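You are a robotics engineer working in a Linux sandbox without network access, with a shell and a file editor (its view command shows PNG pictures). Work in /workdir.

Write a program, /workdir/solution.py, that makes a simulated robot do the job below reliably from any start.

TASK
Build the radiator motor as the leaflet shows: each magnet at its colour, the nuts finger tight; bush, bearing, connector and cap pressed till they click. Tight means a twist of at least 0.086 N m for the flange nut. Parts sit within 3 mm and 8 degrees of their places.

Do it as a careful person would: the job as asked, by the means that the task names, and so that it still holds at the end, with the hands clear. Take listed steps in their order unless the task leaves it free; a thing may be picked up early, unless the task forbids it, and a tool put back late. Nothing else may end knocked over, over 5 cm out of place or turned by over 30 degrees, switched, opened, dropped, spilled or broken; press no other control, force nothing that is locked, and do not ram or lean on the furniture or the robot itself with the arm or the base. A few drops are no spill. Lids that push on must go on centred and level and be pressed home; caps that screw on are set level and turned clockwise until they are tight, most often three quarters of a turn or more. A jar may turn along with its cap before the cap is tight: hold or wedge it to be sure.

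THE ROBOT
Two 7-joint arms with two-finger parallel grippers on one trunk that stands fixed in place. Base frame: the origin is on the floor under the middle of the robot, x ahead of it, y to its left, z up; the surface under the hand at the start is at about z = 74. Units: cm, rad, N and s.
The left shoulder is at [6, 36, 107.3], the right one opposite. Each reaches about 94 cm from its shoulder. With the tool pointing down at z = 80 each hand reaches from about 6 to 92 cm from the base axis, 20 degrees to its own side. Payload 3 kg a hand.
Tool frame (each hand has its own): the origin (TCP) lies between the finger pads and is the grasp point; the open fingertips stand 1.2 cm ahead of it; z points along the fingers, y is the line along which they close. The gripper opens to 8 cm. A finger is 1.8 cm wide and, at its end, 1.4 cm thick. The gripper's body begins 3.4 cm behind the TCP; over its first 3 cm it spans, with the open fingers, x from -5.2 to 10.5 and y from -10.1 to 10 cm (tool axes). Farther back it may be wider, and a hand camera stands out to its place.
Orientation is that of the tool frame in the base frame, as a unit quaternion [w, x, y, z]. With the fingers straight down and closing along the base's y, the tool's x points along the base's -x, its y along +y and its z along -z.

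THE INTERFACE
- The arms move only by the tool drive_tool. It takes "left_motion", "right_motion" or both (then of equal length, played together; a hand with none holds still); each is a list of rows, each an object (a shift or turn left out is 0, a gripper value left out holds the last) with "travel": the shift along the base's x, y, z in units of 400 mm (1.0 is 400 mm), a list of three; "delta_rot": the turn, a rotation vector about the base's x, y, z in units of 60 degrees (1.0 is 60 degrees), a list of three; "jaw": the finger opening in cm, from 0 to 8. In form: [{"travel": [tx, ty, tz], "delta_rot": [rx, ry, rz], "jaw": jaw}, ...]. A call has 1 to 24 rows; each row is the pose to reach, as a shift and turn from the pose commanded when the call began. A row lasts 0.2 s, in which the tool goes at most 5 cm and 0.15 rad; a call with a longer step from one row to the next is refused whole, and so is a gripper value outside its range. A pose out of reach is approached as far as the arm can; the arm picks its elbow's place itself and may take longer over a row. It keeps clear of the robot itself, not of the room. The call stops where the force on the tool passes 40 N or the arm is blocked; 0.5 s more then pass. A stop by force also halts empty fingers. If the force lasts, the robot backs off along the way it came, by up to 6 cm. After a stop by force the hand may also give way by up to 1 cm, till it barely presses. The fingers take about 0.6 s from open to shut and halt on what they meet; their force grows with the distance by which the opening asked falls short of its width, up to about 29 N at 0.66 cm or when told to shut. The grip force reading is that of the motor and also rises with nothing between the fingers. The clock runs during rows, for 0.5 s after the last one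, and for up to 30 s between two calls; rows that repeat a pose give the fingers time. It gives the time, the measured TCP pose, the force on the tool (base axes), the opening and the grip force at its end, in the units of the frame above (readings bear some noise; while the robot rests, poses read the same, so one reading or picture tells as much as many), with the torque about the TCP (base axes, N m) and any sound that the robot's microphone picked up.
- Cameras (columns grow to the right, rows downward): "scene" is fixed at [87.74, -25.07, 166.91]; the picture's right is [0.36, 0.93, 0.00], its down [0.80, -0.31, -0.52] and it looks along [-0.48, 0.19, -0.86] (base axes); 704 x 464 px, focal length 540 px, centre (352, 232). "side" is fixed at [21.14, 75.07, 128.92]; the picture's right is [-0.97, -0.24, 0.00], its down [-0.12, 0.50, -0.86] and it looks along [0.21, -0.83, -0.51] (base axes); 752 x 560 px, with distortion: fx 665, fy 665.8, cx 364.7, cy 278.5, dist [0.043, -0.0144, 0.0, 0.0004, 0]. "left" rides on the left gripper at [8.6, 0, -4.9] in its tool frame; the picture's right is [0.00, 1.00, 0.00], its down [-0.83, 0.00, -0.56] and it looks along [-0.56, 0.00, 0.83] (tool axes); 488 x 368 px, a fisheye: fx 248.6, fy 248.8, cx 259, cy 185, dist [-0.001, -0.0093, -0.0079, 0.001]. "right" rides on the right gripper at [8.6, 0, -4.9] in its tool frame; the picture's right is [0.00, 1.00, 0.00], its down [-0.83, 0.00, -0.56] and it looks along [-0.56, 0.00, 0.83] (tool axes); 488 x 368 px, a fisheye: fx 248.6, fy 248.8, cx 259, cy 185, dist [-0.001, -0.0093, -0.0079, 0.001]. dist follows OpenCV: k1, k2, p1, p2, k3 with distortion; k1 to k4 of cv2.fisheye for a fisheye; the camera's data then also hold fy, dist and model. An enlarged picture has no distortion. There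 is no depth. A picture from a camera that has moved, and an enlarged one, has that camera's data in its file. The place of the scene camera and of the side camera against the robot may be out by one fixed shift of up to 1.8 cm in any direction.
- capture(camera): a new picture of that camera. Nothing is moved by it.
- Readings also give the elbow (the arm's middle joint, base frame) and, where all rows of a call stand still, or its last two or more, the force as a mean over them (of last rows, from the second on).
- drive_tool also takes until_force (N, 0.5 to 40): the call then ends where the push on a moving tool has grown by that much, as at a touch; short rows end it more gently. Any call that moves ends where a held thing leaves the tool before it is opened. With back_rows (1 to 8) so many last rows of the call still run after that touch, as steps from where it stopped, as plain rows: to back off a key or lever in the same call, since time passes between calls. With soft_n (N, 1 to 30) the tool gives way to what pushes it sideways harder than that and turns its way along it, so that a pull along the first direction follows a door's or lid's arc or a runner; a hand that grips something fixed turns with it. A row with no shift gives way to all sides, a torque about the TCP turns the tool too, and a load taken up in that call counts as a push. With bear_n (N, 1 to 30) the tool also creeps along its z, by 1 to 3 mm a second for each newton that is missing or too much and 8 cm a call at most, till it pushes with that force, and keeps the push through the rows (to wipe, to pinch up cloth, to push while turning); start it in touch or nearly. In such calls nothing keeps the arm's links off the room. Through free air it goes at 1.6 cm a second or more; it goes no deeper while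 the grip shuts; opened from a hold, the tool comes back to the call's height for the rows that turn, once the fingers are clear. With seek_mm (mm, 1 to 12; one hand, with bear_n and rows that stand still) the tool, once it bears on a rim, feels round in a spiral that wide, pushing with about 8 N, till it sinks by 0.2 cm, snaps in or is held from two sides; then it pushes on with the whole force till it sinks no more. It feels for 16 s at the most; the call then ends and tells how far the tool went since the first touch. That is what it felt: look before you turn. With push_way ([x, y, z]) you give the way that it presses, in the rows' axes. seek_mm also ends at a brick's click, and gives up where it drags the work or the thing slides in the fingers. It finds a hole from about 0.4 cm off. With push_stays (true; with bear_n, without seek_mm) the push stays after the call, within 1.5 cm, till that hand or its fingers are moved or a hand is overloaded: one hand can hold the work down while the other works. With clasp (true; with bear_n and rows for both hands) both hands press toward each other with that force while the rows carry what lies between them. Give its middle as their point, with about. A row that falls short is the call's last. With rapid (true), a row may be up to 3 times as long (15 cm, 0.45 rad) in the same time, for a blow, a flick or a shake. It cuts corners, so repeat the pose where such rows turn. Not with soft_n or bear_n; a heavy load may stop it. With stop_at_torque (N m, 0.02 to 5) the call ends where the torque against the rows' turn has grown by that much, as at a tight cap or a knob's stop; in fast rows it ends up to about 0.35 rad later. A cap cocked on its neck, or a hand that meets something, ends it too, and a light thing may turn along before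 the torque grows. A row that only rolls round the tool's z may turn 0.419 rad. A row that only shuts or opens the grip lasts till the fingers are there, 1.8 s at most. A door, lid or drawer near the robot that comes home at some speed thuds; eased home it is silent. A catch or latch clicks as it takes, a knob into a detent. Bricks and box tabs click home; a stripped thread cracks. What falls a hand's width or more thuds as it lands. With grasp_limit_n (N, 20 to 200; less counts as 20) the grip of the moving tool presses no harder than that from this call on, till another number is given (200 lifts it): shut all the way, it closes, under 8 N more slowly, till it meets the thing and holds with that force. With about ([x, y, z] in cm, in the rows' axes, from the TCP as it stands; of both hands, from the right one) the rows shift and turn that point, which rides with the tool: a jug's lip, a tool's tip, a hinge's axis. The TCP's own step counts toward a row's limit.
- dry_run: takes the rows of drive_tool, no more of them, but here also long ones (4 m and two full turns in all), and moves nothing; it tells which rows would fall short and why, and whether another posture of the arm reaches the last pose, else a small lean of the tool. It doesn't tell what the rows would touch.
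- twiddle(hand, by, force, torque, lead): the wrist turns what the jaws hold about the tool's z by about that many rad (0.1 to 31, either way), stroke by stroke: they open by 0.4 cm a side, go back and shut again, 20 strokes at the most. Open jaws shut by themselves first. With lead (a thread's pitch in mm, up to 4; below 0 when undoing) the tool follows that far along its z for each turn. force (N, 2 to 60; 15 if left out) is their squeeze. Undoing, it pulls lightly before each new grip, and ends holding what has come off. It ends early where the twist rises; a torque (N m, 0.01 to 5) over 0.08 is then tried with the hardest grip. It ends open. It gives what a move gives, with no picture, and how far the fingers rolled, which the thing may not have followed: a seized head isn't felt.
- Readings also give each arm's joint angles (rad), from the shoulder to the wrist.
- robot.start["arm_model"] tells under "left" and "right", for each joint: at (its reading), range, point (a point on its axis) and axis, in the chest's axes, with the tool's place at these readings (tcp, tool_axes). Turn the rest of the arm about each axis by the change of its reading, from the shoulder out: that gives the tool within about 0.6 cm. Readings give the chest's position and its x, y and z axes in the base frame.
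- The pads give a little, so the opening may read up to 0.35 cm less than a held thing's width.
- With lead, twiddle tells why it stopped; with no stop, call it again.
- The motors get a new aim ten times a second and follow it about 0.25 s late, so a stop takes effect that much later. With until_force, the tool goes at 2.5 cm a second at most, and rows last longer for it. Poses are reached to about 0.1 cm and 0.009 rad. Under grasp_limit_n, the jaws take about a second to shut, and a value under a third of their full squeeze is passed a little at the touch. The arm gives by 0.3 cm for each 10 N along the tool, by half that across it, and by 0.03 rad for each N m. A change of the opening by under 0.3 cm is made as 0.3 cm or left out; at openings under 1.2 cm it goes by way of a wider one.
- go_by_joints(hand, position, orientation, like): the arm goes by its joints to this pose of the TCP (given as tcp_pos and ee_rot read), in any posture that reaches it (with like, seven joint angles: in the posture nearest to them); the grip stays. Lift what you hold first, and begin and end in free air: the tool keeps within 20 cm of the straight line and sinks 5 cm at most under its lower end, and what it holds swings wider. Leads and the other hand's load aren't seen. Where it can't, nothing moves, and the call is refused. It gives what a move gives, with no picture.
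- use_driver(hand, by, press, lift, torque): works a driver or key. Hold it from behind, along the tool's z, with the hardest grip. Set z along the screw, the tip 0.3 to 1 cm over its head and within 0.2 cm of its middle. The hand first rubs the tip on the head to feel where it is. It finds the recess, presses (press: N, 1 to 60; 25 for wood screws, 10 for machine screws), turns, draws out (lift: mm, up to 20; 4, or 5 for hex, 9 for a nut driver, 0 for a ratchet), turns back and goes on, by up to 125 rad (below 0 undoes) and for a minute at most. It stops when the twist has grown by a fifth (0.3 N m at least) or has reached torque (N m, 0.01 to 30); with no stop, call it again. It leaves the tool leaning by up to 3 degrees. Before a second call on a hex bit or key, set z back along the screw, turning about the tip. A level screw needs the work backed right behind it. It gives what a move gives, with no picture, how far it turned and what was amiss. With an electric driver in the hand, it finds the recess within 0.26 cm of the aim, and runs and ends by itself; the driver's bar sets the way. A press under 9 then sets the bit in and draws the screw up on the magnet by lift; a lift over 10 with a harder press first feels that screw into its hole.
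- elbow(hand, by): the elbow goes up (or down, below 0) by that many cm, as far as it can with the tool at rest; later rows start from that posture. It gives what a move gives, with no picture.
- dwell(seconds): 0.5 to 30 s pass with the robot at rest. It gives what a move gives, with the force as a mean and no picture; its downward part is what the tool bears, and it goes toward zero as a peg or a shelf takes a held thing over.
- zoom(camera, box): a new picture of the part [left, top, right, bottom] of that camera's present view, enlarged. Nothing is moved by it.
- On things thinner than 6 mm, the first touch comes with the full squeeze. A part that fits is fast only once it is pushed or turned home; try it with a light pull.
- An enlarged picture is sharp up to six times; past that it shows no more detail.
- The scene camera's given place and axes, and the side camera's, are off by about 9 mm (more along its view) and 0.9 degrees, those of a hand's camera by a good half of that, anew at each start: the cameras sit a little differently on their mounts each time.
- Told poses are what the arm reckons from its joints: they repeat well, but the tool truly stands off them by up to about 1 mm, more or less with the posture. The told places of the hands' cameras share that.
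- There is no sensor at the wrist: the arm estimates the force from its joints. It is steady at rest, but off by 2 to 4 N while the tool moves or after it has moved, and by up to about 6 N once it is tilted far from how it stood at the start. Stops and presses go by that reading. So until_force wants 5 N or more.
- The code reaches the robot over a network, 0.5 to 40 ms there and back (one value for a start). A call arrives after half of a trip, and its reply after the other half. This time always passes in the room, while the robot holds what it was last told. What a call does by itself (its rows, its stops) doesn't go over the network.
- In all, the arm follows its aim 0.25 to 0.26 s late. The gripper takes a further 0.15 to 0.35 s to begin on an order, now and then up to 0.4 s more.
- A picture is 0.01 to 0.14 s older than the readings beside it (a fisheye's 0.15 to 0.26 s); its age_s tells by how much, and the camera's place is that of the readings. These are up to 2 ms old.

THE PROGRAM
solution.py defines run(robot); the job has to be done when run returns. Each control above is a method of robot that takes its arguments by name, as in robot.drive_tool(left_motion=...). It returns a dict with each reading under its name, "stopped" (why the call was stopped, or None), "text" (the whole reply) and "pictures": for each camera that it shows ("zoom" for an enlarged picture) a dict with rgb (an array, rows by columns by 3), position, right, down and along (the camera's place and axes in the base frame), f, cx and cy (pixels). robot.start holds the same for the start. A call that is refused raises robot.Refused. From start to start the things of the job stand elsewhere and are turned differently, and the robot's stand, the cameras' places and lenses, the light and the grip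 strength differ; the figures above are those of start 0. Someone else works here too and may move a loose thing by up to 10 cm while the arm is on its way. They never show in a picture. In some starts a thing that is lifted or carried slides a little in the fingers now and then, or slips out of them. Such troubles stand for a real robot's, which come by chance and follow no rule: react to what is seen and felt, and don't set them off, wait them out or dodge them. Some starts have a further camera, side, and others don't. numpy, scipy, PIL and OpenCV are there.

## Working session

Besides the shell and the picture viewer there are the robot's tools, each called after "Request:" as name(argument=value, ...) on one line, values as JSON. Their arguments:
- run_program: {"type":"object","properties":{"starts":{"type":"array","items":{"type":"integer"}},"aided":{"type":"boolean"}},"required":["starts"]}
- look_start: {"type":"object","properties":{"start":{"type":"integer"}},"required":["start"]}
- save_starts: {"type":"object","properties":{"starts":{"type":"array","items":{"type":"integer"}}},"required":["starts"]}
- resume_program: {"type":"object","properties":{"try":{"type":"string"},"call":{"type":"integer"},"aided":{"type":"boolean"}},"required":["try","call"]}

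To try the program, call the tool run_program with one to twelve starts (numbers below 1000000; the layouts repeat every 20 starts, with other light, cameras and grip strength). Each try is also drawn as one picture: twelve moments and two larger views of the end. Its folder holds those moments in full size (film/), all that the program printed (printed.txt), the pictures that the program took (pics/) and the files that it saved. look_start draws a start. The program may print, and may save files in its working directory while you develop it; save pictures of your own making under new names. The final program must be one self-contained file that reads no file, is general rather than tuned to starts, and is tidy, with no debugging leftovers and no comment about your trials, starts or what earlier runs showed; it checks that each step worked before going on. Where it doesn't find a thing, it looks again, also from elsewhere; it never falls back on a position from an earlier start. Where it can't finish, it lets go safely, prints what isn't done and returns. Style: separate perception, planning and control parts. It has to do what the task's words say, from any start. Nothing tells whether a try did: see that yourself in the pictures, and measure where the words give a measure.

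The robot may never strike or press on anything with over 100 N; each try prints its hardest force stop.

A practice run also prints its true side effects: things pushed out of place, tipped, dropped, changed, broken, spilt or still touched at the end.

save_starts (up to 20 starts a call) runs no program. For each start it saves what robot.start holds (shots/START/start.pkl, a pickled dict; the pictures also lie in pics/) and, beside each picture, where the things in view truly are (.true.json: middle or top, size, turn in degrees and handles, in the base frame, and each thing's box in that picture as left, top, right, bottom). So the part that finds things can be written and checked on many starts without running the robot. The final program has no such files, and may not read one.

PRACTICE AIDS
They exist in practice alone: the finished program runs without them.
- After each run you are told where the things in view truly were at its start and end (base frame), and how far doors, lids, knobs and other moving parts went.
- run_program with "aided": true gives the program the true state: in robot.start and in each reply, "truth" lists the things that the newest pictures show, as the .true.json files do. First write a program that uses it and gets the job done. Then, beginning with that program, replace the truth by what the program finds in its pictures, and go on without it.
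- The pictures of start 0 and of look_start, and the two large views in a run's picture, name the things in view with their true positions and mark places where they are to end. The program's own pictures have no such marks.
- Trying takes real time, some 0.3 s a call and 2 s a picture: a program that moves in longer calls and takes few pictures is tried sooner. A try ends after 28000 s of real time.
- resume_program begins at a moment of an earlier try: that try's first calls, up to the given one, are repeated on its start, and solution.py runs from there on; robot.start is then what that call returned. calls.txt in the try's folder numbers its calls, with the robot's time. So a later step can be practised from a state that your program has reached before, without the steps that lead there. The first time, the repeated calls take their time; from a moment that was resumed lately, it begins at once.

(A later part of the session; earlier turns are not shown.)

```bash
cd /workdir && cat src/c_fit.py
```

```text
# =============================================================================
# Perception: pictures and the fitting of shapes to their edges
# =============================================================================

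CAMERA_LEAN = np.arctan2(0.5626, 0.8267)
MOUNT = pose((8.6, 0, -4.9), turn(-CAMERA_LEAN * Y) @ turn(np.pi / 2 * Z))


def told_camera(picture):
    axes = np.stack([picture["right"], picture["down"], picture["along"]], 1)
    return pose(picture["position"], Rotation.from_matrix(axes).as_matrix())


class View:
    """An enlarged picture of a hand camera, with the pose of the tool that carried it."""

    def __init__(self, picture, mount, opening, bias=(0, 0, 0)):
        self.rgb = np.asarray(picture["rgb"], np.float32)
        self.f, self.centre = picture["f"], vec(picture["cx"], picture["cy"]) - 0.5
        self.size = vec(*self.rgb.shape[1::-1])
        self.tool = shifted(told_camera(picture) @ inverse(MOUNT), bias)
        self.opening = opening
        self.set_mount(mount)
        self._slopes, self._maps = None, {}

    def set_mount(self, mount):
        self.camera = self.tool @ mount
        self.eye = self.camera[:3, 3]

    def pixels(self, local):
        return local[..., :2] / np.maximum(local[..., 2:], 1e-3) * self.f + self.centre

    def project(self, points):
        return self.pixels(apply(inverse(self.camera), points))

    def ray(self, pixels):
        xy = (np.asarray(pixels, float) - self.centre) / self.f
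        return unit(np.concatenate([xy, np.ones_like(xy[..., :1])], -1) @ self.camera[:3, :3].T)

    def on_level(self, pixels, z):
        rays = self.ray(pixels)
        return self.eye + rays * (z - self.eye[2]) / rays[..., 2:]

    def scale(self, point):
        """Pixels per cm at a point."""
        return self.f / max(apply(inverse(self.camera), point)[2], 1.0)

    def within(self, pixels, border=2):
        return ((pixels >= border) & (pixels <= self.size - 1 - border)).all(-1)

    def colours(self, points):
        return sample(self.rgb, self.project(points)[None])[0]

    @property
    def slopes(self):
        """Colour gradients along columns and rows, relative to the local brightness."""
        if self._slopes is None:
            smooth = cv2.GaussianBlur(self.rgb, (0, 0), 1.0)
            level = cv2.GaussianBlur(smooth.mean(2), (0, 0), 5)[..., None] + 30
            self._slopes = [cv2.Sobel(smooth, -1, dx, 1 - dx) / (8 * level) for dx in (1, 0)]
        return self._slopes

    def edge_maps(self, shrink):
        """How much of an edge there is in each of eight directions, in a picture so many times smaller."""
        if shrink not in self._maps:
            size, maps = tuple(int(round(s / shrink)) for s in self.size), []
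            for a in np.arange(8, dtype=np.float32) * np.float32(np.pi / 8):
                strength = saturated(edge_strength(*self.slopes, np.cos(a), np.sin(a))[1])
                strength = cv2.dilate(strength, np.ones((2 * int(shrink / 2) + 1,) * 2, np.uint8))
                small = cv2.GaussianBlur(cv2.resize(strength, size, interpolation=cv2.INTER_AREA), (0, 0), 0.7)
                maps.append(small - 0.7 * cv2.blur(small, (13, 13)))
            self._maps[shrink] = np.stack(maps)
        return self._maps[shrink]


def sample(image, pixels):
    pixels = pixels.astype(np.float32)
    return cv2.remap(image, pixels[..., 0], pixels[..., 1], cv2.INTER_LINEAR)


def edge_strength(gx, gy, nx, ny):
    across = np.linalg.norm(gx * nx + gy * ny, axis=-1)
    along = np.linalg.norm(gy * nx - gx * ny, axis=-1)
    return across, np.maximum(across - 1.5 * along, 0)


def saturated(strength):
    return strength ** 2 / (strength ** 2 + 0.022 ** 2)


def visible_edges(shape, T, view, others=()):
    """Edge points of the shape that the view shows: in shape axes, as pixels, and their pixel normals."""
    points, tangents = shape.edges(apply(inverse(T), view.eye))
    relative = inverse(view.camera) @ T
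    local = apply(relative, points)
    pixels = view.pixels(local)
    step = view.pixels(local + 0.01 * tangents @ relative[:3, :3].T) - pixels
    length = np.linalg.norm(step, axis=1) * local[:, 2] / (0.01 * view.f)
    keep = np.flatnonzero(view.within(pixels, 3) & (local[:, 2] > 1) & (length > 0.3))
    for other, place in [(shape, T), (fingers(view.opening), view.tool), (PALM, view.tool), *others]:
        if len(keep):
            back = inverse(place)
            keep = keep[~other.hides(apply(back @ T, points[keep]), apply(back, view.eye))]
    return points[keep], pixels[keep], unit(step[keep][:, ::-1] * (1, -1))


def edge_candidates(view, pixels, normals, reach):
    """Offsets and strengths of the picture's edges on the normal through each pixel."""
    steps = np.arange(-reach - 1, reach + 2)
    where = pixels[:, None] + steps[None, :, None] * normals[:, None]
    gx, gy = (sample(g, where) for g in view.slopes)
    across, clean = edge_strength(gx, gy, normals[:, None, :1], normals[:, None, 1:])
    before, at, after = across[:, :-2], across[:, 1:-1], across[:, 2:]
    strength = np.where((at > before) & (at >= after), saturated(clean[:, 1:-1]), 0)
    offsets = steps[1:-1] + np.clip(0.5 * (after - before) / (2 * at - before - after + 1e-9), -0.5, 0.5)
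    best = np.argsort(-strength * np.exp(-0.5 * (offsets / reach) ** 2), axis=1)[:, :5]
    return np.take_along_axis(offsets, best, 1), np.take_along_axis(strength, best, 1)


def align(views, shape, place, x, spread, slack, others=(), mounted=None):
    """Moves parameters x until the shape at place(x, k) lies on the edges of view k, for all views.

    spread says how far each parameter is expected to be from zero and slack how far (cm) the
    edges may be off to begin with; mounted(x), if given, is the camera mount to fit as well.
    """
    x = np.array(x, float)
    prior = np.diag(1 / np.square(spread))

    def relative(k, x):
        return inverse(views[k].tool @ mounted(x) if mounted else views[k].camera) @ place(x, k)

    for stage in (slack, max(slack / 3, 0.03), 0.02):
        rates, offsets, strengths, scales = [], [], [], []
        for k, view in enumerate(views):
            if mounted:
                view.set_mount(mounted(x))
            T = place(x, k)
            points, pixels, normals = visible_edges(shape, T, view, others)
            if not len(points):
                continue
            scale = view.scale(apply(T, shape.middle))
            found = edge_candidates(view, pixels, normals, int(max(4, 2 * stage * scale)))
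            moved = [view.pixels(apply(relative(k, x + 1e-4 * e), points)) for e in np.eye(len(x))]
            rates.append(np.stack([((m - pixels) * normals).sum(1) for m in moved], 1) / 1e-4)
            offsets.append(found[0])
            strengths.append(found[1])
            scales.append(np.full(len(points), scale))
        if not rates:
            break
        rates, offsets, strengths, scales = map(np.concatenate, (rates, offsets, strengths, scales))
        step = np.zeros(len(x))
        for width in np.geomspace(stage, stage / 3, 8):
            sigma = np.maximum(width * scales, 0.9)
            gap = offsets - (rates @ step)[:, None]
            weight = strengths * np.exp(-0.5 * (gap / sigma[:, None]) ** 2)
            total = weight.sum(1)
            aim = (weight * offsets).sum(1) / (total + 1e-9)
            weighted = rates * (total / (total + 0.2) / (2 * sigma) ** 2)[:, None]
            step = np.linalg.solve(weighted.T @ rates + prior, weighted.T @ aim - prior @ x)
        x += step
    return x


def edge_hits(view, shape, T, others=()):
    """How well the view confirms each of the shape's visible edge points, from 0 to 1."""
    points, pixels, normals = visible_edges(shape, T, view, others)
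    if not len(points):
        return np.zeros(0)
    sigma = max(1.0, 0.022 * view.scale(apply(T, shape.middle)))
    offsets, strengths = edge_candidates(view, pixels, normals, int(3 * sigma) + 1)
    return (strengths * np.exp(-0.5 * (offsets / sigma) ** 2)).max(1)


def edge_match(hits):
    return float(hits.sum() / (len(hits) + 5))


Fit = collections.namedtuple("Fit", "pose match evidence")


def fit(views, shape, T, shift=(1, 1, 1), twist=(0.3, 0.3, 0.3), slack=0.15, others=(), axes=None, play=0.04):
    """Refines pose T; returns it with the least share of edges that match in a view, and their weight of evidence.

    shift and twist give the expected error along and about the axes. Each view may be off by play
    across its line of sight, as the arm's reckoning is, and by more along it.
    """
    axes = np.eye(3) if axes is None else axes
    centre = pose(shape.middle)
    sights = [apply(T, shape.middle) - view.eye for view in views]
    frames = [turn_between(Z, sight) for sight in sights]
    spread = np.r_[shift, twist, np.ravel([(play, play, 0.015 * np.linalg.norm(s) / shape.radius) for s in sights])]
    free = np.flatnonzero(spread)

    def place(x, k=None):
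        full = np.zeros(len(spread))
        full[free] = x
        error = 0 if k is None else frames[k] @ full[6 + 3 * k:9 + 3 * k]
        return nudged(T @ centre, np.r_[axes @ full[:3] + error, axes @ full[3:6]]) @ inverse(centre)

    x = align(views, shape, place, np.zeros(len(free)), spread[free], slack, others)
    hits = [edge_hits(view, shape, place(x, k), others) for k, view in enumerate(views)]
    return Fit(place(x), min(edge_match(h) for h in hits), sum((h - 0.3).sum() for h in hits))


def search(view, shape, guesses, reach, others=(), grain=0.05):
    """Slides each guessed pose level by up to reach; returns (score, pose) pairs, best first."""
    scale = view.scale(apply(guesses[0], shape.middle))
    shrink = max(1.0, round(2 * grain * scale) / 2)
    maps = view.edge_maps(shrink)
    factor = view.size / maps.shape[:0:-1]
    radius = int(reach * scale / shrink) + 1
    maps = np.pad(maps, [(0, 0)] + [(radius + 1, radius + 1)] * 2)
    windows = np.lib.stride_tricks.sliding_window_view(maps, (2 * radius + 1,) * 2, (1, 2))
    found = []
    for T in guesses:
        _, pixels, normals = visible_edges(shape, T, view, others)
        if len(pixels) < 8:
            continue
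        pick = slice(None, None, len(pixels) // 260 + 1)
        cells = np.round((pixels[pick] + 0.5) / factor - 0.5).astype(int) + 1
        bins = np.round(np.arctan2(normals[pick, 1], normals[pick, 0]) / (np.pi / 8)).astype(int) % 8
        scores = windows[bins, cells[:, 1], cells[:, 0]].mean(0)
        row, column = np.unravel_index(scores.argmax(), scores.shape)
        middle = apply(T, shape.middle)
        target = view.on_level(view.project(middle) + (vec(column, row) - radius) * factor, middle[2])
        found.append((float(scores.max()), shifted(T, target - middle)))
    return ranked(found)


def best_fit(views, shape, guesses, reach, others=(), grain=0.05, tries=3, **options):
    """The best of the fits that start from the most promising guesses."""
    starts = [T for _, T in search(views[0], shape, guesses, reach, others, grain)[:tries]] or guesses[:1]
    return max((fit(views, shape, T, others=others, **options) for T in starts), key=lambda found: found.match)
```

```bash
cd /workdir && cat src/e_find.py
```

```text
# =============================================================================
# Perception: the housing, the cameras' mounts and the leaflet
# =============================================================================

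def pixel_grid(view, step):
    columns, rows = (np.arange(0, size - step + 1, step) + (step - 1) / 2 for size in view.size)
    return np.stack(np.meshgrid(columns, rows), -1)


def find_housing(view, level):
    """The housing's rough pose in an overview: the dark round thing whose edges fit best."""
    shape, grey = SHAPES["housing"], cv2.resize(view.rgb.mean(2), None, fx=0.5, fy=0.5, interpolation=cv2.INTER_AREA)
    places = view.on_level(pixel_grid(view, 2), level + 2)
    size = int(4 * view.scale(places[len(places) // 2, len(places) // 2]))
    darkness = 1 - cv2.blur(grey, (size, size)) / cv2.blur(grey, (int(2.5 * size),) * 2)
    darkness[(np.abs(places[..., 0] - 50) > 14) | (np.abs(places[..., 1]) > 22)] = 0
    fits = []
    for _, cell in peaks(darkness, size, 0.1)[:3]:
        guesses = [pose((*places[cell][:2], level), turn(a * DEG * Z)) for a in range(-12, 13, 3)]
        fits.append(best_fit([view], shape, guesses, 2.5, grain=0.1, shift=(1, 1, 0), twist=(0, 0, 0.05), slack=0.25))
    found = max(fits, key=lambda found: found.match, default=None)
    return found.pose if found and found.match > 0.35 else None


def peaks(values, spacing, least):
    """(value, cell) of the local maxima above least, highest first."""
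    tops = (values == ndimage.maximum_filter(values, max(int(spacing), 3))) & (values > least)
    labels, count = ndimage.label(tops, np.ones((3, 3)))
    return ranked((values[cell], cell) for cell in ndimage.maximum_position(values, labels, range(1, count + 1)))


def calibrate(views, rough, height_doubt=3.0):
    """The camera's true mount, the housing's pose and the worst match, from views of it from several sides."""
    shape = SHAPES["housing"]
    marks = np.array([p + z * Z for p in STUDS for z in (0, STUD_TOP)])
    seen = []
    for view in views:
        sight = unit(rough[:3, 3] - view.eye)
        guesses = [shifted(rough @ spin(a * DEG), d * sight) for a in (-2.5, 0, 2.5) for d in np.arange(-2.8, 2.9, 0.7)]
        found = best_fit([view], shape, guesses, 2.5, twist=(0.02, 0.02, 0.05), slack=0.25)
        if found.match > 0.45:
            seen.append((view, view.project(apply(found.pose, marks))))
    spread = np.r_[1, 1, 1, 0.02, 0.02, 0.02, 3, 3, height_doubt, 0.003, 0.003, 0.1]

    def mounted(x):
        return nudged(MOUNT, x[:6])

    def place(x, k=None):
        return nudged(rough, x[6:12] if k is None else x[6:12] + x[12 + 6 * k:18 + 6 * k])

    def misfit(x):
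        gaps = [view.pixels(apply(inverse(view.tool @ mounted(x)) @ place(x), marks)) - pixels
                for view, pixels in seen]
        return np.r_[np.ravel(gaps), x / spread]

    x = least_squares(misfit, np.zeros(12), loss="soft_l1", x_scale=spread).x
    play = np.tile([0.04] * 3 + [0.0012] * 3, len(views))
    x = align(views, shape, place, np.r_[x, 0 * play], np.r_[spread, play], 0.1, mounted=mounted)
    for view in views:
        view.set_mount(mounted(x))
    return mounted(x), place(x), min(edge_match(edge_hits(view, shape, place(x, k))) for k, view in enumerate(views))


def red_marks(views, housing):
    """The angles of the two marks on the housing's rim that are red, not blue."""
    def warmth(angle):
        spots = apply(housing, [4.96 * bearing(angle + d) + RIM * Z for d in np.linspace(-0.18, 0.18, 7)])
        colours = np.concatenate([view.colours(spots) for view in views]) + 8
        return np.log(colours[:, 0] / colours[:, 2]).mean()

    return sorted(QUARTERS, key=warmth)[2:]


def find_leaflet(views, housing):
    guesses = [housing @ pose((17, 0, -MAT_HEIGHT / 2), turn(a * DEG * Z)) for a in np.arange(-15, 16, 1.5)]
    return best_fit(views, LEAFLET, guesses, 7, grain=0.2, tries=5, shift=(1, 1, 0), twist=(0, 0, 0.05), slack=0.5,
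                    play=0.1)


# =============================================================================
# Perception: loose parts
# =============================================================================

# A tint is (log of red over blue, log of green over their mean); light and shade change it little.
MAT_TINT, TABLE_TINT, TINT_NOISE = vec(0.26, 0.042), vec(0.465, 0.062), vec(0.04, 0.013)

# Large, middling and small parts: the score from which one counts as seen, and for each part its colours,
# of which the first leads to it, and the least area (cm2) that this one covers.
LOOKS = (
    (0.28, {"armature": (("copper", "grey"), 9), "plate": (("beige",), 4), "shield": (("brass", "grey"), 14)}),
    (0.35, {"red magnet": (("red",), 1.6), "blue magnet": (("blue",), 1.4), "connector": (("yellow", "brass"), 1.0),
            "cap": (("grey",), 2.6), "stand": (("wood",), 3.5)}),
    (0.38, {"bearing": (("red", "grey"), 0.2), "bush": (("brass", "grey"), 0.4), "brush": (("grey", "copper"), 0.4),
            "nut": (("grey",), 0.2), "spacer": (("grey",), 0.2)}),
)
COLOURS = {name: colours for _, looks in LOOKS for name, (colours, _) in looks.items()}
LARGE, SMALL = LOOKS[0][1], LOOKS[-1][1]
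FULL = {"plate": 0.3}  # the share of such a part that stands out from the mat even in a glare
ON_SIDE, ON_END, OVER = turn(np.pi / 2 * X), turn(np.pi / 2 * Y), turn(np.pi * X)
LEVEL = np.eye(3)
# The ways in which a part can rest: its attitude, the turn after which it looks the same, and the step to try.
RESTS = {
    "bush": [(LEVEL, 1, 1), (ON_SIDE, 180, 15)],
    "spacer": [(LEVEL, 1, 1), (ON_SIDE, 180, 15)],
    "bearing": [(LEVEL, 1, 1), (ON_SIDE, 180, 15)],
    "stand": [(LEVEL, 1, 1)],
    "cap": [(LEVEL, 1, 1), (OVER, 1, 1), (ON_SIDE, 360, 15)],
    "nut": [(LEVEL, 60, 15), (OVER, 60, 15),
            *((turn(97 * DEG * X) @ turn(a * DEG * Z), 360, 15) for a in (0, 15, 30, 45))],
    "brush": [(LEVEL, 180, 12), (OVER, 180, 12), (ON_SIDE, 360, 12), (ON_END, 360, 15)],
    "connector": [(ON_END, 180, 5), (ON_SIDE, 180, 5), (LEVEL, 180, 6), (OVER, 180, 6)],
    "magnet": [(LEVEL, 360, 8), (ON_END, 180, 9), (ON_END.T, 180, 9)],
    "armature": [(LEVEL, 1, 1), (turn(22 * DEG * X), 360, 20)],
    "plate": [(LEVEL, 360, 5)],
    "shield": [(LEVEL, 360, 4)],
}


def landed(shape, T, bench, eye):
    """T moved along the line of sight until the shape rests on the mat or the table."""
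    for _ in range(2):
        points = apply(T, shape.points)
        sight = apply(T, shape.middle) - eye
        on_mat = bench.mat_depth(points) > 0.08
        T = shifted(T, sight / sight[2] * (bench.housing[2, 3] - MAT_HEIGHT * ~on_mat - points[:, 2]).max())
    return T


def resting_poses(kind, spot, bench, eye):
    """Lists of poses at a spot, one list for each way of resting, with how far their tilt is in doubt."""
    shape = SHAPES[kind]
    depth = bench.mat_depth(spot)
    outward = -unit([bench.mat_depth(spot + e) - bench.mat_depth(spot - e) for e in (0.1 * X, 0.1 * Y, 0 * Z)])
    on_edge = -shape.radius - 0.4 < depth < 0.9
    slopes = [(0,)] + ([(4, 8) if shape.radius > 4 else (13, 26, 39, 50)] if on_edge else [])
    for (R, period, step), tilts in itertools.product(RESTS[kind], slopes):
        attitudes = [turn(tilt * DEG * np.cross(Z, outward)) @ turn(a * DEG * Z) @ R
                     for tilt in tilts for a in range(0, period, step)]
        poses = [landed(shape, pose(spot - A @ shape.middle, A), bench, eye) for A in attitudes]
        yield poses, 0.15 if tilts[0] else 0.0 if R is LEVEL else 0.06


def brush_evidence(view, T):
    """What a view says for or against a brush's copper dot being where pose T has it."""
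    spots = apply(T, [(0, 0, 1.1), (0.6, 0, 1.04), (-0.6, 0, 1.04)])
    if unit(view.eye - spots[0]) @ T[:3, 2] < 0.3:
        return 0
    red, _, blue = np.log(view.colours(spots) + 8).T
    warmer, brighter = (values[0] - values[1:].max() for values in (red - blue, red))
    return 60 * np.clip(max(warmer - 0.25, brighter - 0.35) / 0.2, -1, 1)


def connector_evidence(view, T):
    """What a view says against a connector at pose T: corners that are not yellow, and a seam at the other end."""
    corners = list(itertools.product((-0.55, 0.55), (-0.85, 0.85), (0.15, 2.45)))
    gold = np.log(view.colours(apply(T, corners)) + 8) @ (-0.6, 1, -0.4)
    sight = unit(apply(inverse(T), view.eye) - 1.3 * Z)
    k = np.abs(sight[:2]).argmax()
    line = (0.69, 0.985, 0) * (np.sign(sight[k]) * (X, Y)[k] + np.linspace(-0.8, 0.8, 25)[:, None] * (Y, X)[k])

    def groove(height):
        shades = [view.colours(apply(T, line + z * Z)).mean() + 1 for z in height + np.linspace(-0.3, 0.3, 31)]
        return (ndimage.grey_closing(shades, 11) / shades).max() - 0.995

    wrong_end = np.clip(np.log2(groove(0.6) / groove(2.0)), 0, 1) if abs(sight[k]) > 0.4 else 0
    return -100 * wrong_end - 30 * (gold < 0.08).sum()


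MARKINGS = {"brush": brush_evidence, "connector": connector_evidence}  # what tells which way up a block is


def locate(views, kind, spot, reach, bench, others=(), known=None):
    """The fit of a part near a spot that the views give most evidence for.

    The first view leads the search; a pose already known is kept unless another is clearly better.
    """
    shape, view = SHAPES[kind], views[0]
    grain = max(0.05, 0.015 * shape.radius)
    for _ in range(2):
        starts = ranked((score, T, doubt) for poses, doubt in resting_poses(kind, spot, bench, view.eye)
                        for score, T in search(view, shape, poses, reach, others, grain)[:6 if shape.radius > 6 else 2])
        spot, before = apply(starts[0][1], shape.middle) if starts else spot, spot
        if flat_distance(spot, before) * shape.radius < 0.15 * np.linalg.norm(spot - view.eye):
            break  # near enough to the first spot for the perspective to have been right
    starts = [(0, landed(shape, T, bench, view.eye), doubt)
              for score, T, doubt in starts[:8] if score > 0.6 * starts[0][0]]
    if kind in MARKINGS:
        starts += [(0, overturned(shape, T), doubt) for _, T, doubt in starts[:2]]
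    if known is not None:
        starts.append((0.1, known, 0.0 if known[2, 2] > 0.99995 else 0.1))
    fits = []
    for favour, T, doubt in starts:
        found = fit(views, shape, T, (1, 1, 0.05 + doubt), (doubt, doubt, 0.3), 3 * grain, others)
        marking = sum(MARKINGS[kind](v, found.pose) for v in views) if kind in MARKINGS else 0
        fits.append((found.evidence + abs(found.evidence) * (favour - 0.5 * doubt) + marking, found))
    return ranked(fits)[0][1] if fits else None


def blurred(image, sigma):
    """A wide Gaussian blur, done on a smaller copy."""
    factor = min(1.0, 2 / sigma)
    small = cv2.resize(image, None, fx=factor, fy=factor, interpolation=cv2.INTER_AREA)
    small = cv2.GaussianBlur(small, (0, 0), sigma * factor, borderType=cv2.BORDER_CONSTANT)
    return cv2.resize(small, image.shape[1::-1])


def disc(radius):
    return cv2.getStructuringElement(cv2.MORPH_ELLIPSE, (2 * int(round(radius)) + 1,) * 2)


def grown(mask, radius):
    """The mask made wider by so many cells, or narrower if that is negative."""
    return (cv2.dilate if radius > 0 else cv2.erode)(mask.astype(np.uint8), disc(abs(radius))) > 0


class Scan:
    """A view, at half its resolution, split into bare ground and what stands out from it."""

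    def __init__(self, view, bench):
        self.view, self.bench = view, bench
        self.rays = view.ray(pixel_grid(view, 2))
        drop = np.minimum(self.rays[..., 2:], -0.05)
        top, self.places = (view.eye + self.rays * (bench.housing[2, 3] - depth - view.eye[2]) / drop
                            for depth in (0, MAT_HEIGHT))
        self.scale = view.scale(top[len(top) // 2, len(top) // 2]) / 2
        self.spread = (self.scale * (top - view.eye) @ view.camera[:3, 2] * 2 / view.f) ** 2
        x, y, _ = np.moveaxis(bench.local(self.places), -1, 0)
        self.open = (x > TABLE_FRONT + 0.3) & (x < 45) & (y > TABLE_RIGHT + 0.6) & (y < 70) & (self.rays[..., 2] < -0.3)
        self.hide(bench.fixtures()[:-1] + [(fingers(view.opening), view.tool), (PALM, view.tool)], 0.35)
        small = cv2.resize(view.rgb, self.open.shape[::-1], interpolation=cv2.INTER_AREA)
        red, green, blue = np.moveaxis(np.log(cv2.GaussianBlur(small, (0, 0), max(0.6, 0.03 * self.scale)) + 8), -1, 0)
        self.tint = np.stack([red - blue, green - (red + blue) / 2], -1)
        oddness = self.balance(np.maximum(bench.mat_depth(top), bench.mat_depth(self.places)))
        self.odd = grown(grown(oddness > 3, -0.09 * self.scale), 0.09 * self.scale)
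        warm, green = np.moveaxis(self.tint, -1, 0)
        x, y, _ = np.moveaxis(bench.local(top), -1, 0)
        label = (x > LABEL_X[0] - 0.25) & (x < LABEL_X[1] + 0.25) & (np.abs(y) < LABEL_HALF + 0.3)
        paper = label & (warm > 0.06) & (warm < 0.3)
        self.open &= ~grown(grown(paper, 0.25 * self.scale), -0.2 * self.scale)
        gold = green - 0.1 * warm - 0.017
        self.colours = {
            "grey": (warm < 0.2) & (warm > -0.4) & (np.abs(green) < 0.1) & (oddness > 2), "blue": warm < -0.35,
            "red": (green < -0.1) & (warm > 0.25), "copper": (warm > 0.6) & (np.abs(green + 0.03) < 0.12),
            "beige": (gold > 0.017) & (oddness > 2), "brass": gold > 0.045, "yellow": gold > 0.1,
            "wood": (warm > 0.36) & (np.abs(gold) < 0.035) & (oddness > 2.5)}

    def balance(self, mat_depth):
        """Takes the light's colour out of the tints; returns how unlike the ground each cell is."""
        step = TABLE_TINT - MAT_TINT
        for sigma, tolerance in ((50, 3), (50, 2), (4, 2), (2.5, 1.5), (0, 0)):
            share = np.clip((self.tint - MAT_TINT)[..., 0] / step[0], mat_depth < -0.3, mat_depth < 0.4)
            rest = self.tint - MAT_TINT - share[..., None] * step
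            oddness = np.linalg.norm(rest / TINT_NOISE, axis=-1)
            if sigma:
                weight = self.open * np.exp(-0.5 * (oddness / tolerance) ** 2)
                sums = blurred(np.dstack([weight, weight[..., None] * rest]), min(sigma * self.scale, 200))
                self.tint = self.tint - sums[..., 1:] / (sums[..., :1] + 0.02)
        return oddness

    def silhouette(self, shape, T):
        mask = np.zeros(self.rays.shape[:2], bool)
        middle = apply(T, shape.middle) - self.view.eye
        distance = np.linalg.norm(middle)
        near = self.rays @ middle > np.sqrt(max(distance ** 2 - shape.radius ** 2, 0))
        if near.any():
            back = inverse(T)
            far = self.view.eye + (distance + shape.radius) * self.rays[near]
            mask[near] = shape.hides(apply(back, far), apply(back, self.view.eye))
        return mask

    def hide(self, bodies, margin):
        for shape, T in bodies:
            mask = self.silhouette(shape, T)
            if mask.any():
                self.open &= ~ndimage.binary_fill_holes(grown(mask, margin * self.scale))

    def cover(self, thing):
        """The share of a thing that is in plain view, and how well its colours fill that and nothing around it."""
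        inside = self.silhouette(thing.shape, thing.pose)
        coloured = np.any([self.colours[colour] for colour in COLOURS[thing.name]], axis=0) & self.open
        around = grown(inside, 0.45 * self.scale) & ~grown(inside, 0.2 * self.scale)
        shown = (inside & self.open).sum()
        framed = self.view.within(self.view.project(apply(thing.pose, thing.shape.points))).mean()
        fill = (inside & coloured).sum() / (shown + 2 * (around & coloured).sum() + 1)
        return framed ** 6 * shown / (inside.sum() + 1), min(fill / FULL.get(thing.name, 1), 1)

    def rate(self, name, found):
        """The thing at a fitted pose, scored by its edges and colours."""
        thing = Thing(name, found.pose, views=[self.view])
        share, fill = self.cover(thing)
        thing.score = found.match * fill * min(share / 0.45, 1)
        return thing

    def seeds(self, name, least, zone):
        """Places within the zone where there is enough of a part's leading colour."""
        shape = SHAPES[name.split()[-1]]
        sigma = 0.7 * shape.radius
        cells = self.colours[COLOURS[name][0]] & self.open
        area = blurred(cells * self.spread, sigma * self.scale) * 2 * np.pi * sigma ** 2
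        for _, cell in peaks(area, 2 * sigma * self.scale, least):
            if zone[cell]:
                height = self.bench.level(self.places[cell]) + shape.middle[2]
                yield self.view.eye + self.rays[cell] * (height - self.view.eye[2]) / self.rays[cell][2]

    def refutes(self, thing):
        """Whether the view shows that a thing is no longer in its place."""
        share, fill = self.cover(thing)
        if share > 0.5 and thing.name in LARGE:
            others = self.bench.near(thing.middle, 10, thing)
            found = fit([self.view], thing.shape, thing.pose, (0.3, 0.3, 0.1), (0.02, 0.02, 0.05), 0.3, others)
            return found.match < 0.33
        return share > 0.5 and fill < 0.25

    def missing(self, things):
        """Those of the known things that are gone; the others are taken out of the picture."""
        gone = []
        for thing in sorted(things, key=lambda thing: np.linalg.norm(thing.middle - self.view.eye)):
            if self.refutes(thing):
                gone.append(thing)
            else:
                self.hide([(thing.shape, thing.pose)], 0.4)
        return gone

    def recognise(self, zone, sizes=LOOKS):
        """The parts that lie in a zone of the picture. Of rival names, one that is still lacking is preferred."""
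        things = []
        for sure, looks in sizes:
            tried, rivals = collections.defaultdict(list), []
            while True:
                others = [(thing.shape, thing.pose) for thing in things] + [(SHAPES["housing"], self.bench.housing)]
                for name, (_, least) in looks.items():
                    kind = name.split()[-1]
                    reach = 0.5 + 0.35 * SHAPES[kind].radius
                    for spot in itertools.islice(self.seeds(name, least, zone), 5 if self.bench.unbuilt(name) else 0):
                        if all(flat_distance(spot, other) > reach / 2 for other in tried[name]):
                            tried[name].append(spot)
                            found = locate([self.view], kind, spot, reach, self.bench, others)
                            rivals += [(name, found)] if found else []
                rated = ranked((self.rate(*rival).score, rival) for rival in rivals)
                note_rivals([self.rate(*rival) for rival in rivals])
                rivals = [rival for score, rival in rated if score > sure / 2]
                known = collections.Counter(thing.name for thing in self.bench.loose + things)
                likely = ranked((score * (1 if known[name] < self.bench.unbuilt(name) else 0.8), k)
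                                for k, (score, (name, _)) in enumerate(rated) if score >= sure)
                if not likely:
                    break
                things.append(self.rate(*rivals.pop(likely[0][1])))
                self.hide([(things[-1].shape, things[-1].pose)], 0.25)
        return things

    def blobs(self):
        """(place, reach) of the patches that nothing known accounts for, largest first."""
        odd = grown(self.odd & self.open, 0.5 * self.scale)
        labels, count = ndimage.label(odd)
        found = []
        for k in range(1, count + 1):
            cells = (labels == k) & self.odd & self.open
            if cells.sum() > 0.45 * self.scale ** 2:
                places = self.view.on_level(2 * np.argwhere(cells)[:, ::-1] + 0.5, self.bench.housing[2, 3])
                middle = (places.min(0) + places.max(0)) / 2
                found.append((cells.sum(), middle, np.linalg.norm(places - middle, axis=1).max()))
        return [blob[1:] for blob in ranked(found)]

    def zone(self, place, reach):
        """The cells that see the mat's level within reach of a place."""
        drop = (place[2] - self.view.eye[2]) / np.minimum(self.rays[..., 2:], -0.05)
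        return np.linalg.norm(self.view.eye + self.rays * drop - place, axis=-1) < reach


# =============================================================================
# Perception: parts in the hand and in the motor
# =============================================================================

def fit_held(view, shape, inside, others):
    """The fit of a held part whose pose in the tool frame was inside, unless it has clearly slid from there."""
    def fitted(T):
        return fit([view], shape, T, (0.1, 0.1, 0.08), (0.03, 0.06, 0.05), 0.12, others, view.tool[:3, :3], 0.01)

    slides = itertools.product((-0.6, -0.3, 0, 0.3, 0.6), (-0.25, 0.1, 0.45, 0.8), (-13, 0, 13))
    slid = max((fitted(view.tool @ pose((x, 0, z)) @ spin(a * DEG, Y) @ inside) for x, z, a in slides),
               key=lambda found: found.evidence)
    found = fitted(view.tool @ inside)
    return fitted(slid.pose) if slid.evidence > 1.25 * found.evidence + 5 else found


def fit_motor(view, bench, others):
    return fit([view], bench.motor(), bench.housing, (0.15, 0.15, 0.1), (0.005, 0.005, 0.01), 0.12, others, play=0.005)


def fit_seated(view, kind, seat, others):
    """The fit of a part that was let go at a seat, and may have stayed above it."""
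    angles = np.arange(0, 60, 15) * DEG if kind == "nut" else [0]
    fits = [fit([view], SHAPES[kind], shifted(seat @ spin(a), z * Z), (0.08, 0.08, 0.15), (0.04, 0.04, 0.1), 0.12,
                others, play=0.005) for z in (0, 0.3, 0.6, 0.95) for a in angles]
    found = max(fits, key=lambda found: found.match)
    if kind == "brush":  # its holder hides so much of it that a free fit has to be clearly better to count
        snug = fit([view], SHAPES[kind], seat, (0.08, 0.08, 0.03), (0.01, 0.01, 0.1), 0.12, others, play=0.005)
        return snug if snug.match > 0.85 * found.match else found
    return found


def fit_perched(views, kind, T, others):
    """The fit of a part that lies on the motor in any way near pose T."""
    shape, tilt = SHAPES[kind], 0.5 / SHAPES[kind].radius
    guesses = [nudged(T, np.r_[0, 0, z, tilt * axis]) for z in (0, 0.5) for axis in (0 * X, X, -X, Y, -Y)]
    starts = [guess for _, guess in search(views[0], shape, guesses, 1.2, others)[:4]] + [T]
    return max((fit(views, shape, start, (0.3, 0.3, 0.3), (0.15, 0.15, 0.15), 0.2, others) for start in starts),
               key=lambda found: found.evidence)


def sits(found, seat, slack):
    """Whether a fit shows a part in its seat; slack widens the limits, for a part that was felt to be fast."""
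    offset = inverse(seat) @ found.pose
    return (found.match > 0.3 and np.abs(offset[:3, 3]).max() < 0.27 * slack
            and angle_between(offset[:3, 2], Z) < 7 * DEG * slack)
```

```bash
cd /workdir && sed -n 1,330p src/f_plan.py
```

```text
# =============================================================================
# Planning: tool attitudes, reach, clearance and paths
# =============================================================================

DOWN = np.diag([-1.0, 1.0, -1.0])
SHOULDERS = {sign: vec(6, 36 * sign, 107.3) for sign in (1, -1)}
NEAREST, ROOMY, FARTHEST = 22.5, 27.0, 70.5  # the wrist's least, easy and greatest distance from the shoulder
CRUISE = 12  # the TCP's least height over the mat while it crosses the bench
WIDE_OPEN = 8.0


def attitude(yaw, lean=0.0, roll=0.0):
    """The tool pointing down, turned by yaw; a positive lean lifts the camera's side."""
    return turn(yaw * Z) @ turn(lean * Y) @ turn(roll * X) @ DOWN


def easy_yaw(position, sign):
    """The yaw at which the last joint of the left (sign 1) or right (-1) arm is at mid range."""
    return heading(position - SHOULDERS[sign]) - sign * 45 * DEG


def wrist_angles(T, sign):
    """Yaw, lean and roll of a tool pose, with the yaw unwound as the last joint has it."""
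    R, middle = T[:3, :3] @ DOWN, easy_yaw(T[:3, 3], sign)
    return vec(middle + wrap(heading(R[:, 0]) - middle), np.arctan2(-R[2, 0], np.hypot(*R[:2, 0])),
               np.arctan2(R[2, 1], R[2, 2]))


def strain(tool, sign):
    """How far towards its end stop the last joint is turned, from 0 to about 1."""
    return abs(wrist_angles(tool, sign)[0] - easy_yaw(tool[:3, 3], sign)) / (160 * DEG)


def wrist(tool, sign):
    """The wrist's pose when the elbow is up."""
    up, behind = -tool[:3, 2], apply(tool, -20.7 * Z)
    left = unit(np.cross(up, behind - SHOULDERS[sign]))
    ahead = np.cross(left, up)
    return pose(behind - 8.8 * ahead, np.stack([ahead, left, up], 1))


def stretch(tool, sign):
    """The wrist's distance from the shoulder."""
    return np.linalg.norm(wrist(tool, sign)[:3, 3] - SHOULDERS[sign])


def in_reach(tool, sign, least=NEAREST):
    return least <= stretch(tool, sign) <= FARTHEST and strain(tool, sign) < 0.93 and tool[2, 2] < -0.3


def unfolded(tool, sign, least=NEAREST - 0.5):
    """The tool pose, pushed out level as far as the wrist is too near the shoulder."""
    span = wrist(tool, sign)[:3, 3] - SHOULDERS[sign]
    missing = np.sqrt(max(least ** 2 - span[2] ** 2, 0)) - np.hypot(*span[:2])
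    return shifted(tool, max(missing, 0) * bearing(heading(span)))


def straight_line(start, target, sign, step, turn_step=0.13, ease=False):
    a, b = wrist_angles(start, sign), wrist_angles(target, sign)
    shift = (target - start)[:3, 3]
    count = int(np.ceil(max(np.linalg.norm(shift) / step, np.linalg.norm(b - a) / turn_step, 1)))
    shares = list(np.arange(1, count + 1) / count)
    if ease and np.linalg.norm(shift) / count > 1:
        shares = [0.4 / count] + shares[:-1] + [1 - 0.35 / count, 1]
    return [pose(start[:3, 3] + s * shift, attitude(*(a + s * (b - a)))) for s in shares]


def path(waypoints, sign, step=4.3):
    """The poses, one to a row, that lead through the waypoints in straight legs bent round the shoulder."""
    poses = [waypoints[0]]
    for start, target in zip(waypoints, waypoints[1:]):
        if not np.allclose(start, target, atol=1e-3):
            least = np.clip(min(stretch(start, sign), stretch(target, sign)) - 0.2, NEAREST - 0.5, ROOMY)
            for T in straight_line(start, target, sign, step, ease=True):
                poses += straight_line(poses[-1], unfolded(T, sign, least), sign, 4.8, 0.14)
    return poses[1:]


class Space:
    """Obstacles, and the room that they leave to one arm's hand."""

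    def __init__(self, bodies, sign):
        self.bodies = [(shape, inverse(T), apply(T, shape.points), apply(T, shape.middle)) for shape, T in bodies]
        self.sign = sign

    def gap(self, shape, T, limit):
        """The distance between the obstacles and a shape at T, if less than limit."""
        points, centre = apply(T, shape.points), apply(T, shape.middle)
        for other, back, corners, middle in self.bodies:
            if np.linalg.norm(middle - centre) > other.radius + shape.radius + limit:
                continue
            near = points[np.linalg.norm(points - middle, axis=1) < other.radius + limit]
            if len(near):
                limit = min(limit, other.distance(apply(back, near)).min())
            near = corners[np.linalg.norm(corners - centre, axis=1) < shape.radius + limit]
            if len(near):
                limit = min(limit, shape.distance(apply(inverse(T), near)).min())
        return limit

    def distance(self, point):
        return min(shape.distance(apply(back, point)[None])[0] for shape, back, _, _ in self.bodies)

    def room(self, tool, opening, limit=0.6):
        """The least of the gaps at the fingers and, less a margin, at the hand's body and the wrist."""
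        limit = self.gap(WRIST[self.sign], wrist(tool, self.sign), limit + 1) - 1
        limit = self.gap(HAND, tool, limit + 0.4) - 0.4
        return self.gap(fingers(opening), tool, limit)

    def hides(self, points, eye):
        return np.any([shape.hides(apply(back, points), apply(back, eye)) for shape, back, _, _ in self.bodies], axis=0)


def route(start, target, opening, space, floor):
    """Three lists of poses clear of the obstacles: up, across at height floor or more, and down to the target."""
    def clear(waypoints):
        """Whether the hand has room all the way, once it is out of a tight place at the start."""
        had, last = space.room(waypoints[0], opening), space.room(waypoints[-1], opening)
        for T in path(waypoints, space.sign, 3):
            room = space.room(T, opening)
            if room < min(had, max(last, 0.07), 0.5) - 0.05:
                return False
            had = max(had, room)
        return True

    def ramp(T, z):
        """From T straight up to height z, on the way slanting outwards if there is room to unfold the arm."""
        top = shifted(T, max(z - T[2, 3], 0) * Z)
        slant = [shifted(T, min((top - T)[2, 3], 3) * Z), unfolded(top, space.sign, ROOMY)]
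        if stretch(top, space.sign) < ROOMY - 0.5 and clear(slant):
            return [unfolded(slant[0], space.sign), slant[1]]
        return [unfolded(top, space.sign)]

    for height, pull in ((0, 0), (0, 8), (6, 8), (12, 12), (20, 14)):
        z = max(floor + height, min(start[2, 3], target[2, 3]))
        up, down = ramp(start, z), ramp(target, z)[::-1]
        across = [up.pop(), down.pop(0)]
        if pull:
            across[1:1] = [shifted(T, -pull * X * (T[0, 3] > 45)) for T in across]
        if clear(across):
            return (path([start] + up + across[:1], space.sign), across[:1] + path(across, space.sign),
                    path(across[-1:] + down + [target], space.sign))
    return None


class Linkage:
    """An arm's joints. They follow the tool by the least motion, so the elbow drifts and has to be swung back."""

    ELBOW_BULK = 15.5
    RESERVE = vec(0.07, 0.07, 0.07, -0.01, 0.07, 0.03, 0.07)  # kept from the joints' stops
    # The third joint rolls the upper arm. The further it is turned, the harder the elbow's way is to foresee.
    MOST_ROLL, ROLLS = 1.1, (0, 0.35, -0.35, 0.7, -0.7, 1.0, -1.0)
    LEAST_SLANT = 0.07  # of the second joint; with less, the first and third are in line and the robot makes no swing

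    def __init__(self, model, chest, sign):
        self.joints = list(zip(np.array(model["point"]), unit(np.array(model["axis"])), model["at"]))
        self.low, self.high = np.transpose(model["range"])
        self.chest, self.tool, self.sign = chest, pose(model["tcp"], np.transpose(model["tool_axes"])), sign

    def frames(self, angles):
        """The tool's pose, a point on each joint's axis, and these axes."""
        T, points, axes = self.chest, [], []
        for (point, axis, zero), angle in zip(self.joints, angles):
            points.append(apply(T, point))
            axes.append(T[:3, :3] @ axis)
            R = turn((angle - zero) * axis)
            T = T @ pose(point - R @ point, R)
        return T @ self.tool, np.array(points), np.array(axes)

    def solve(self, angles, tool, roll=None):
        """The posture in which the tool arrives at a pose close by, with the upper arm at that roll if given."""
        free = np.ones(7)
        if roll is not None:
            angles, free[2] = angles + (roll - angles[2]) * vec(-1, 0, 1, 0, 0, 0, 0), 0
        for _ in range(40):
            T, points, axes = self.frames(angles)
            error = np.r_[(tool - T)[:3, 3] / 20, turn_of(tool[:3, :3] @ T[:3, :3].T)]
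            if np.abs(error).max() < 0.004:
                return angles
            rates = np.vstack([np.cross(axes, T[:3, 3] - points).T / 20, axes.T]) * free
            step = rates.T @ np.linalg.solve(rates @ rates.T + 1e-5 * np.eye(6), error)
            angles = angles + step * min(1, 0.12 / np.abs(step).max())
            free *= (self.low < angles) & (angles < self.high)
            angles = np.clip(angles, self.low, self.high)
        return None

    def leeway(self, angles, space):
        """How far the joints (times 20 cm) are from their limits, and elbow and wrist from the obstacles."""
        tool, points, _ = self.frames(angles)
        up = -tool[:3, 2]
        left = unit(np.cross(up, points[6] - points[4]))
        stops = np.minimum(angles - self.low, self.high - angles) - self.RESERVE
        wrist_pose = pose(points[4], np.stack([np.cross(left, up), left, up], 1))
        return np.r_[20 * stops, 20 * (self.MOST_ROLL - abs(angles[2])), space.distance(points[3]) - self.ELBOW_BULK,
                     space.gap(WRIST[self.sign], wrist_pose, 1)]

    def track(self, angles, poses, space, had, slack=0.4):
        """The postures from this one on along the poses, while no leeway gets tight and less than it has been."""
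        postures = []
        for tool in [*poses, None]:
            leeway = None if angles is None else self.leeway(angles, space)
            if leeway is None or (leeway < np.minimum(had, 0.6) - slack).any():
                break
            postures.append(angles)
            angles, had = None if tool is None else self.solve(angles, tool), np.maximum(had, leeway)
        return postures

    def rise(self, angles, poses, space, urgent):
        """The posture at the top of the leg up, or None. That leg leaves no choice, so the limits are eased."""
        slack = np.r_[[2.1] * 7, 14 if urgent else 5, 2.1, 2.1]
        postures = self.track(angles, poses, space, self.leeway(angles, space), slack)
        return postures[-1] if len(postures) > len(poses) else None

    def swings(self, angles, roll):
        """Postures that take the upper arm to a roll while the tool stays near its place; None if there are none."""
        if abs(angles[1]) < self.LEAST_SLANT:
            return None
        tool, postures = self.frames(angles)[0], [angles]
        for value in np.linspace(angles[2], roll, int(abs(roll - angles[2]) / 0.75) + 2)[1:]:
            posture = self.solve(postures[-1], tool, value)
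            if posture is None or np.linalg.norm((self.frames((postures[-1] + posture) / 2)[0] - tool)[:3, 3]) > 1.5:
                return None
            postures.append(posture)
        return postures[1:]

    def stages(self, angles, across, down, space):
        """The leg across as (postures to take first, poses) pairs that keep the whole arm clear.

        Returned with the posture at the end of the leg down, or None if swings of the elbow are not enough.
        """
        stages = []
        for _ in range(5):
            options, had = [], self.leeway(angles, space)
            for roll in (None, *self.ROLLS):
                swings = [] if roll is None else self.swings(angles, roll)
                postures = swings is not None and self.track([angles, *swings][-1], across[1:] + down, space, had)
                if postures:
                    complete, drift = len(postures) == len(across + down), max(abs(postures[-1][2]) - 0.4, 0)
                    merit = 50 * complete + 2 * len(postures) - 10 * drift - 1.5 * len(swings)
                    options.append((merit, swings, complete, postures))
                    if complete and drift < 0.15:
                        break
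            _, swings, complete, postures = ranked(options)[0]
            last = len(across) - 1 if complete else min(len(postures) - 3, len(across) - 1)
            stages.append((swings, across[:last + 1]))
            if complete:
                return stages, postures[-1]
            if last < 1:
                break
            angles, across = postures[last], across[last:]
        return None

    def leap(self, angles, across, down, space):
        """Like stages, but in one move of the joints, on which the wrist may flip."""
        start, tool = across[0], across[-1]
        swivel = -self.sign * heading(tool[:3, 3] - SHOULDERS[self.sign])
        twist = self.sign * (wrist_angles(tool, self.sign)[0] - easy_yaw(tool[:3, 3], self.sign)) - 45 * DEG
        least = np.minimum(self.leeway(angles, space), 0.6) - 0.4
        for roll, (aside, bend) in itertools.product(self.ROLLS[:5], ((0, 0.8), (0, -0.4), (1.3, 0.6), (-1.3, 0.6))):
            posture = self.solve(vec(swivel, 0.3, 0, 2.3, aside, bend, twist - aside), tool, roll)
            postures = self.track(posture, down, space, 1)
            if len(postures) > len(down):
                for share in np.linspace(0.05, 0.95, 13):
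                    between = angles + share * (posture - angles)
                    T = self.frames(between)[0]
                    stray = (T - start - share * (tool - start))[:3, 3]
                    if (stray[2] < -2 or np.linalg.norm(stray) > 16 or (self.leeway(between, space) < least).any()
                            or space.room(T, WIDE_OPEN, 3) < 3):
                        break
                else:
                    return [([posture], [tool])], postures[-1]
        return None


def viewpoint(point, distance, yaw, lean, dip=0.0):
    """The tool pose whose camera sees the point from that distance, dip above the picture's middle."""
    R = attitude(yaw, lean)
    sight = R @ turn(-(CAMERA_LEAN - dip) * Y) @ Z
    return pose(point - distance * sight - R @ MOUNT[:3, 3], R)


def lookouts(point, distance, yaw, space, floor):
    """Tool poses from which the camera looks down on a point; those nearest to the wish, with a free view, first."""
    options = [(-abs(turned) / 60 - abs(lean - 28) / 20 - extra / 5,
                viewpoint(point, distance + extra, yaw + turned * DEG, lean * DEG, 3 * DEG))
               for turned in range(-150, 181, 30) for lean in (28, 16, 4, -8, 42) for extra in (0, 4, 10)]
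    marks, hidden = point + vec((0, 0, 1), (1.5, 0, 1), (-1.5, 0, 1), (0, 1.5, 1), (0, -1.5, 1)), []
    for _, tool in ranked(options):
        if tool[2, 3] >= floor and in_reach(tool, space.sign, ROOMY) and space.room(tool, WIDE_OPEN) >= 0.6:
            if not space.hides(marks, apply(tool, MOUNT[:3, 3])).any():
                yield tool
            elif len(hidden) < 25:
                hidden.append(tool)
            else:
                break
    yield from hidden


# =============================================================================
# Planning: seats and grips
# =============================================================================

class Grip:
    """A way to hold a part: the tool's pose in the part's frame and the width between the pads."""

    def __init__(self, tool, width, play=0.8):
        self.tool, self.width = tool, width
        self.opened, self.shut = max(width + play, 1.4), max(width - 1.2, 0)


def grips_from_above(height, width, angles, centre=(0, 0)):
    """Grips along the part's axis with the fingertips at that height above its base."""
    return [Grip(pose((*centre, height + TIP), attitude(a)), width) for a in angles]


ROUND = np.arange(24) * 15 * DEG
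HALVES = vec(0, np.pi)
GRIPS = {
    "bush": grips_from_above(0.57, 2.0, ROUND),
    "magnet": grips_from_above(2.25, 0.6, HALVES + np.pi / 2, (-0.04, 0)),
    "armature": grips_from_above(4.25, 2.8, ROUND),
    "plate": [grip for a in (0, np.pi / 2, -np.pi / 2)
              for grip in grips_from_above(0.95, 0.43, HALVES + a + np.pi / 2, 4.83 * bearing(a)[:2])],
    "brush": grips_from_above(0.6, 0.88, HALVES),
    "spacer": grips_from_above(0.17, 1.7, ROUND),
    "bearing": grips_from_above(0.2, 2.6, ROUND),
    "shield": grips_from_above(0.5, 3.22, ROUND),
    "nut": grips_from_above(0.27, 1.21, np.arange(6) * 60 * DEG),
    "cap": grips_from_above(0.2, 4.0, ROUND),
```

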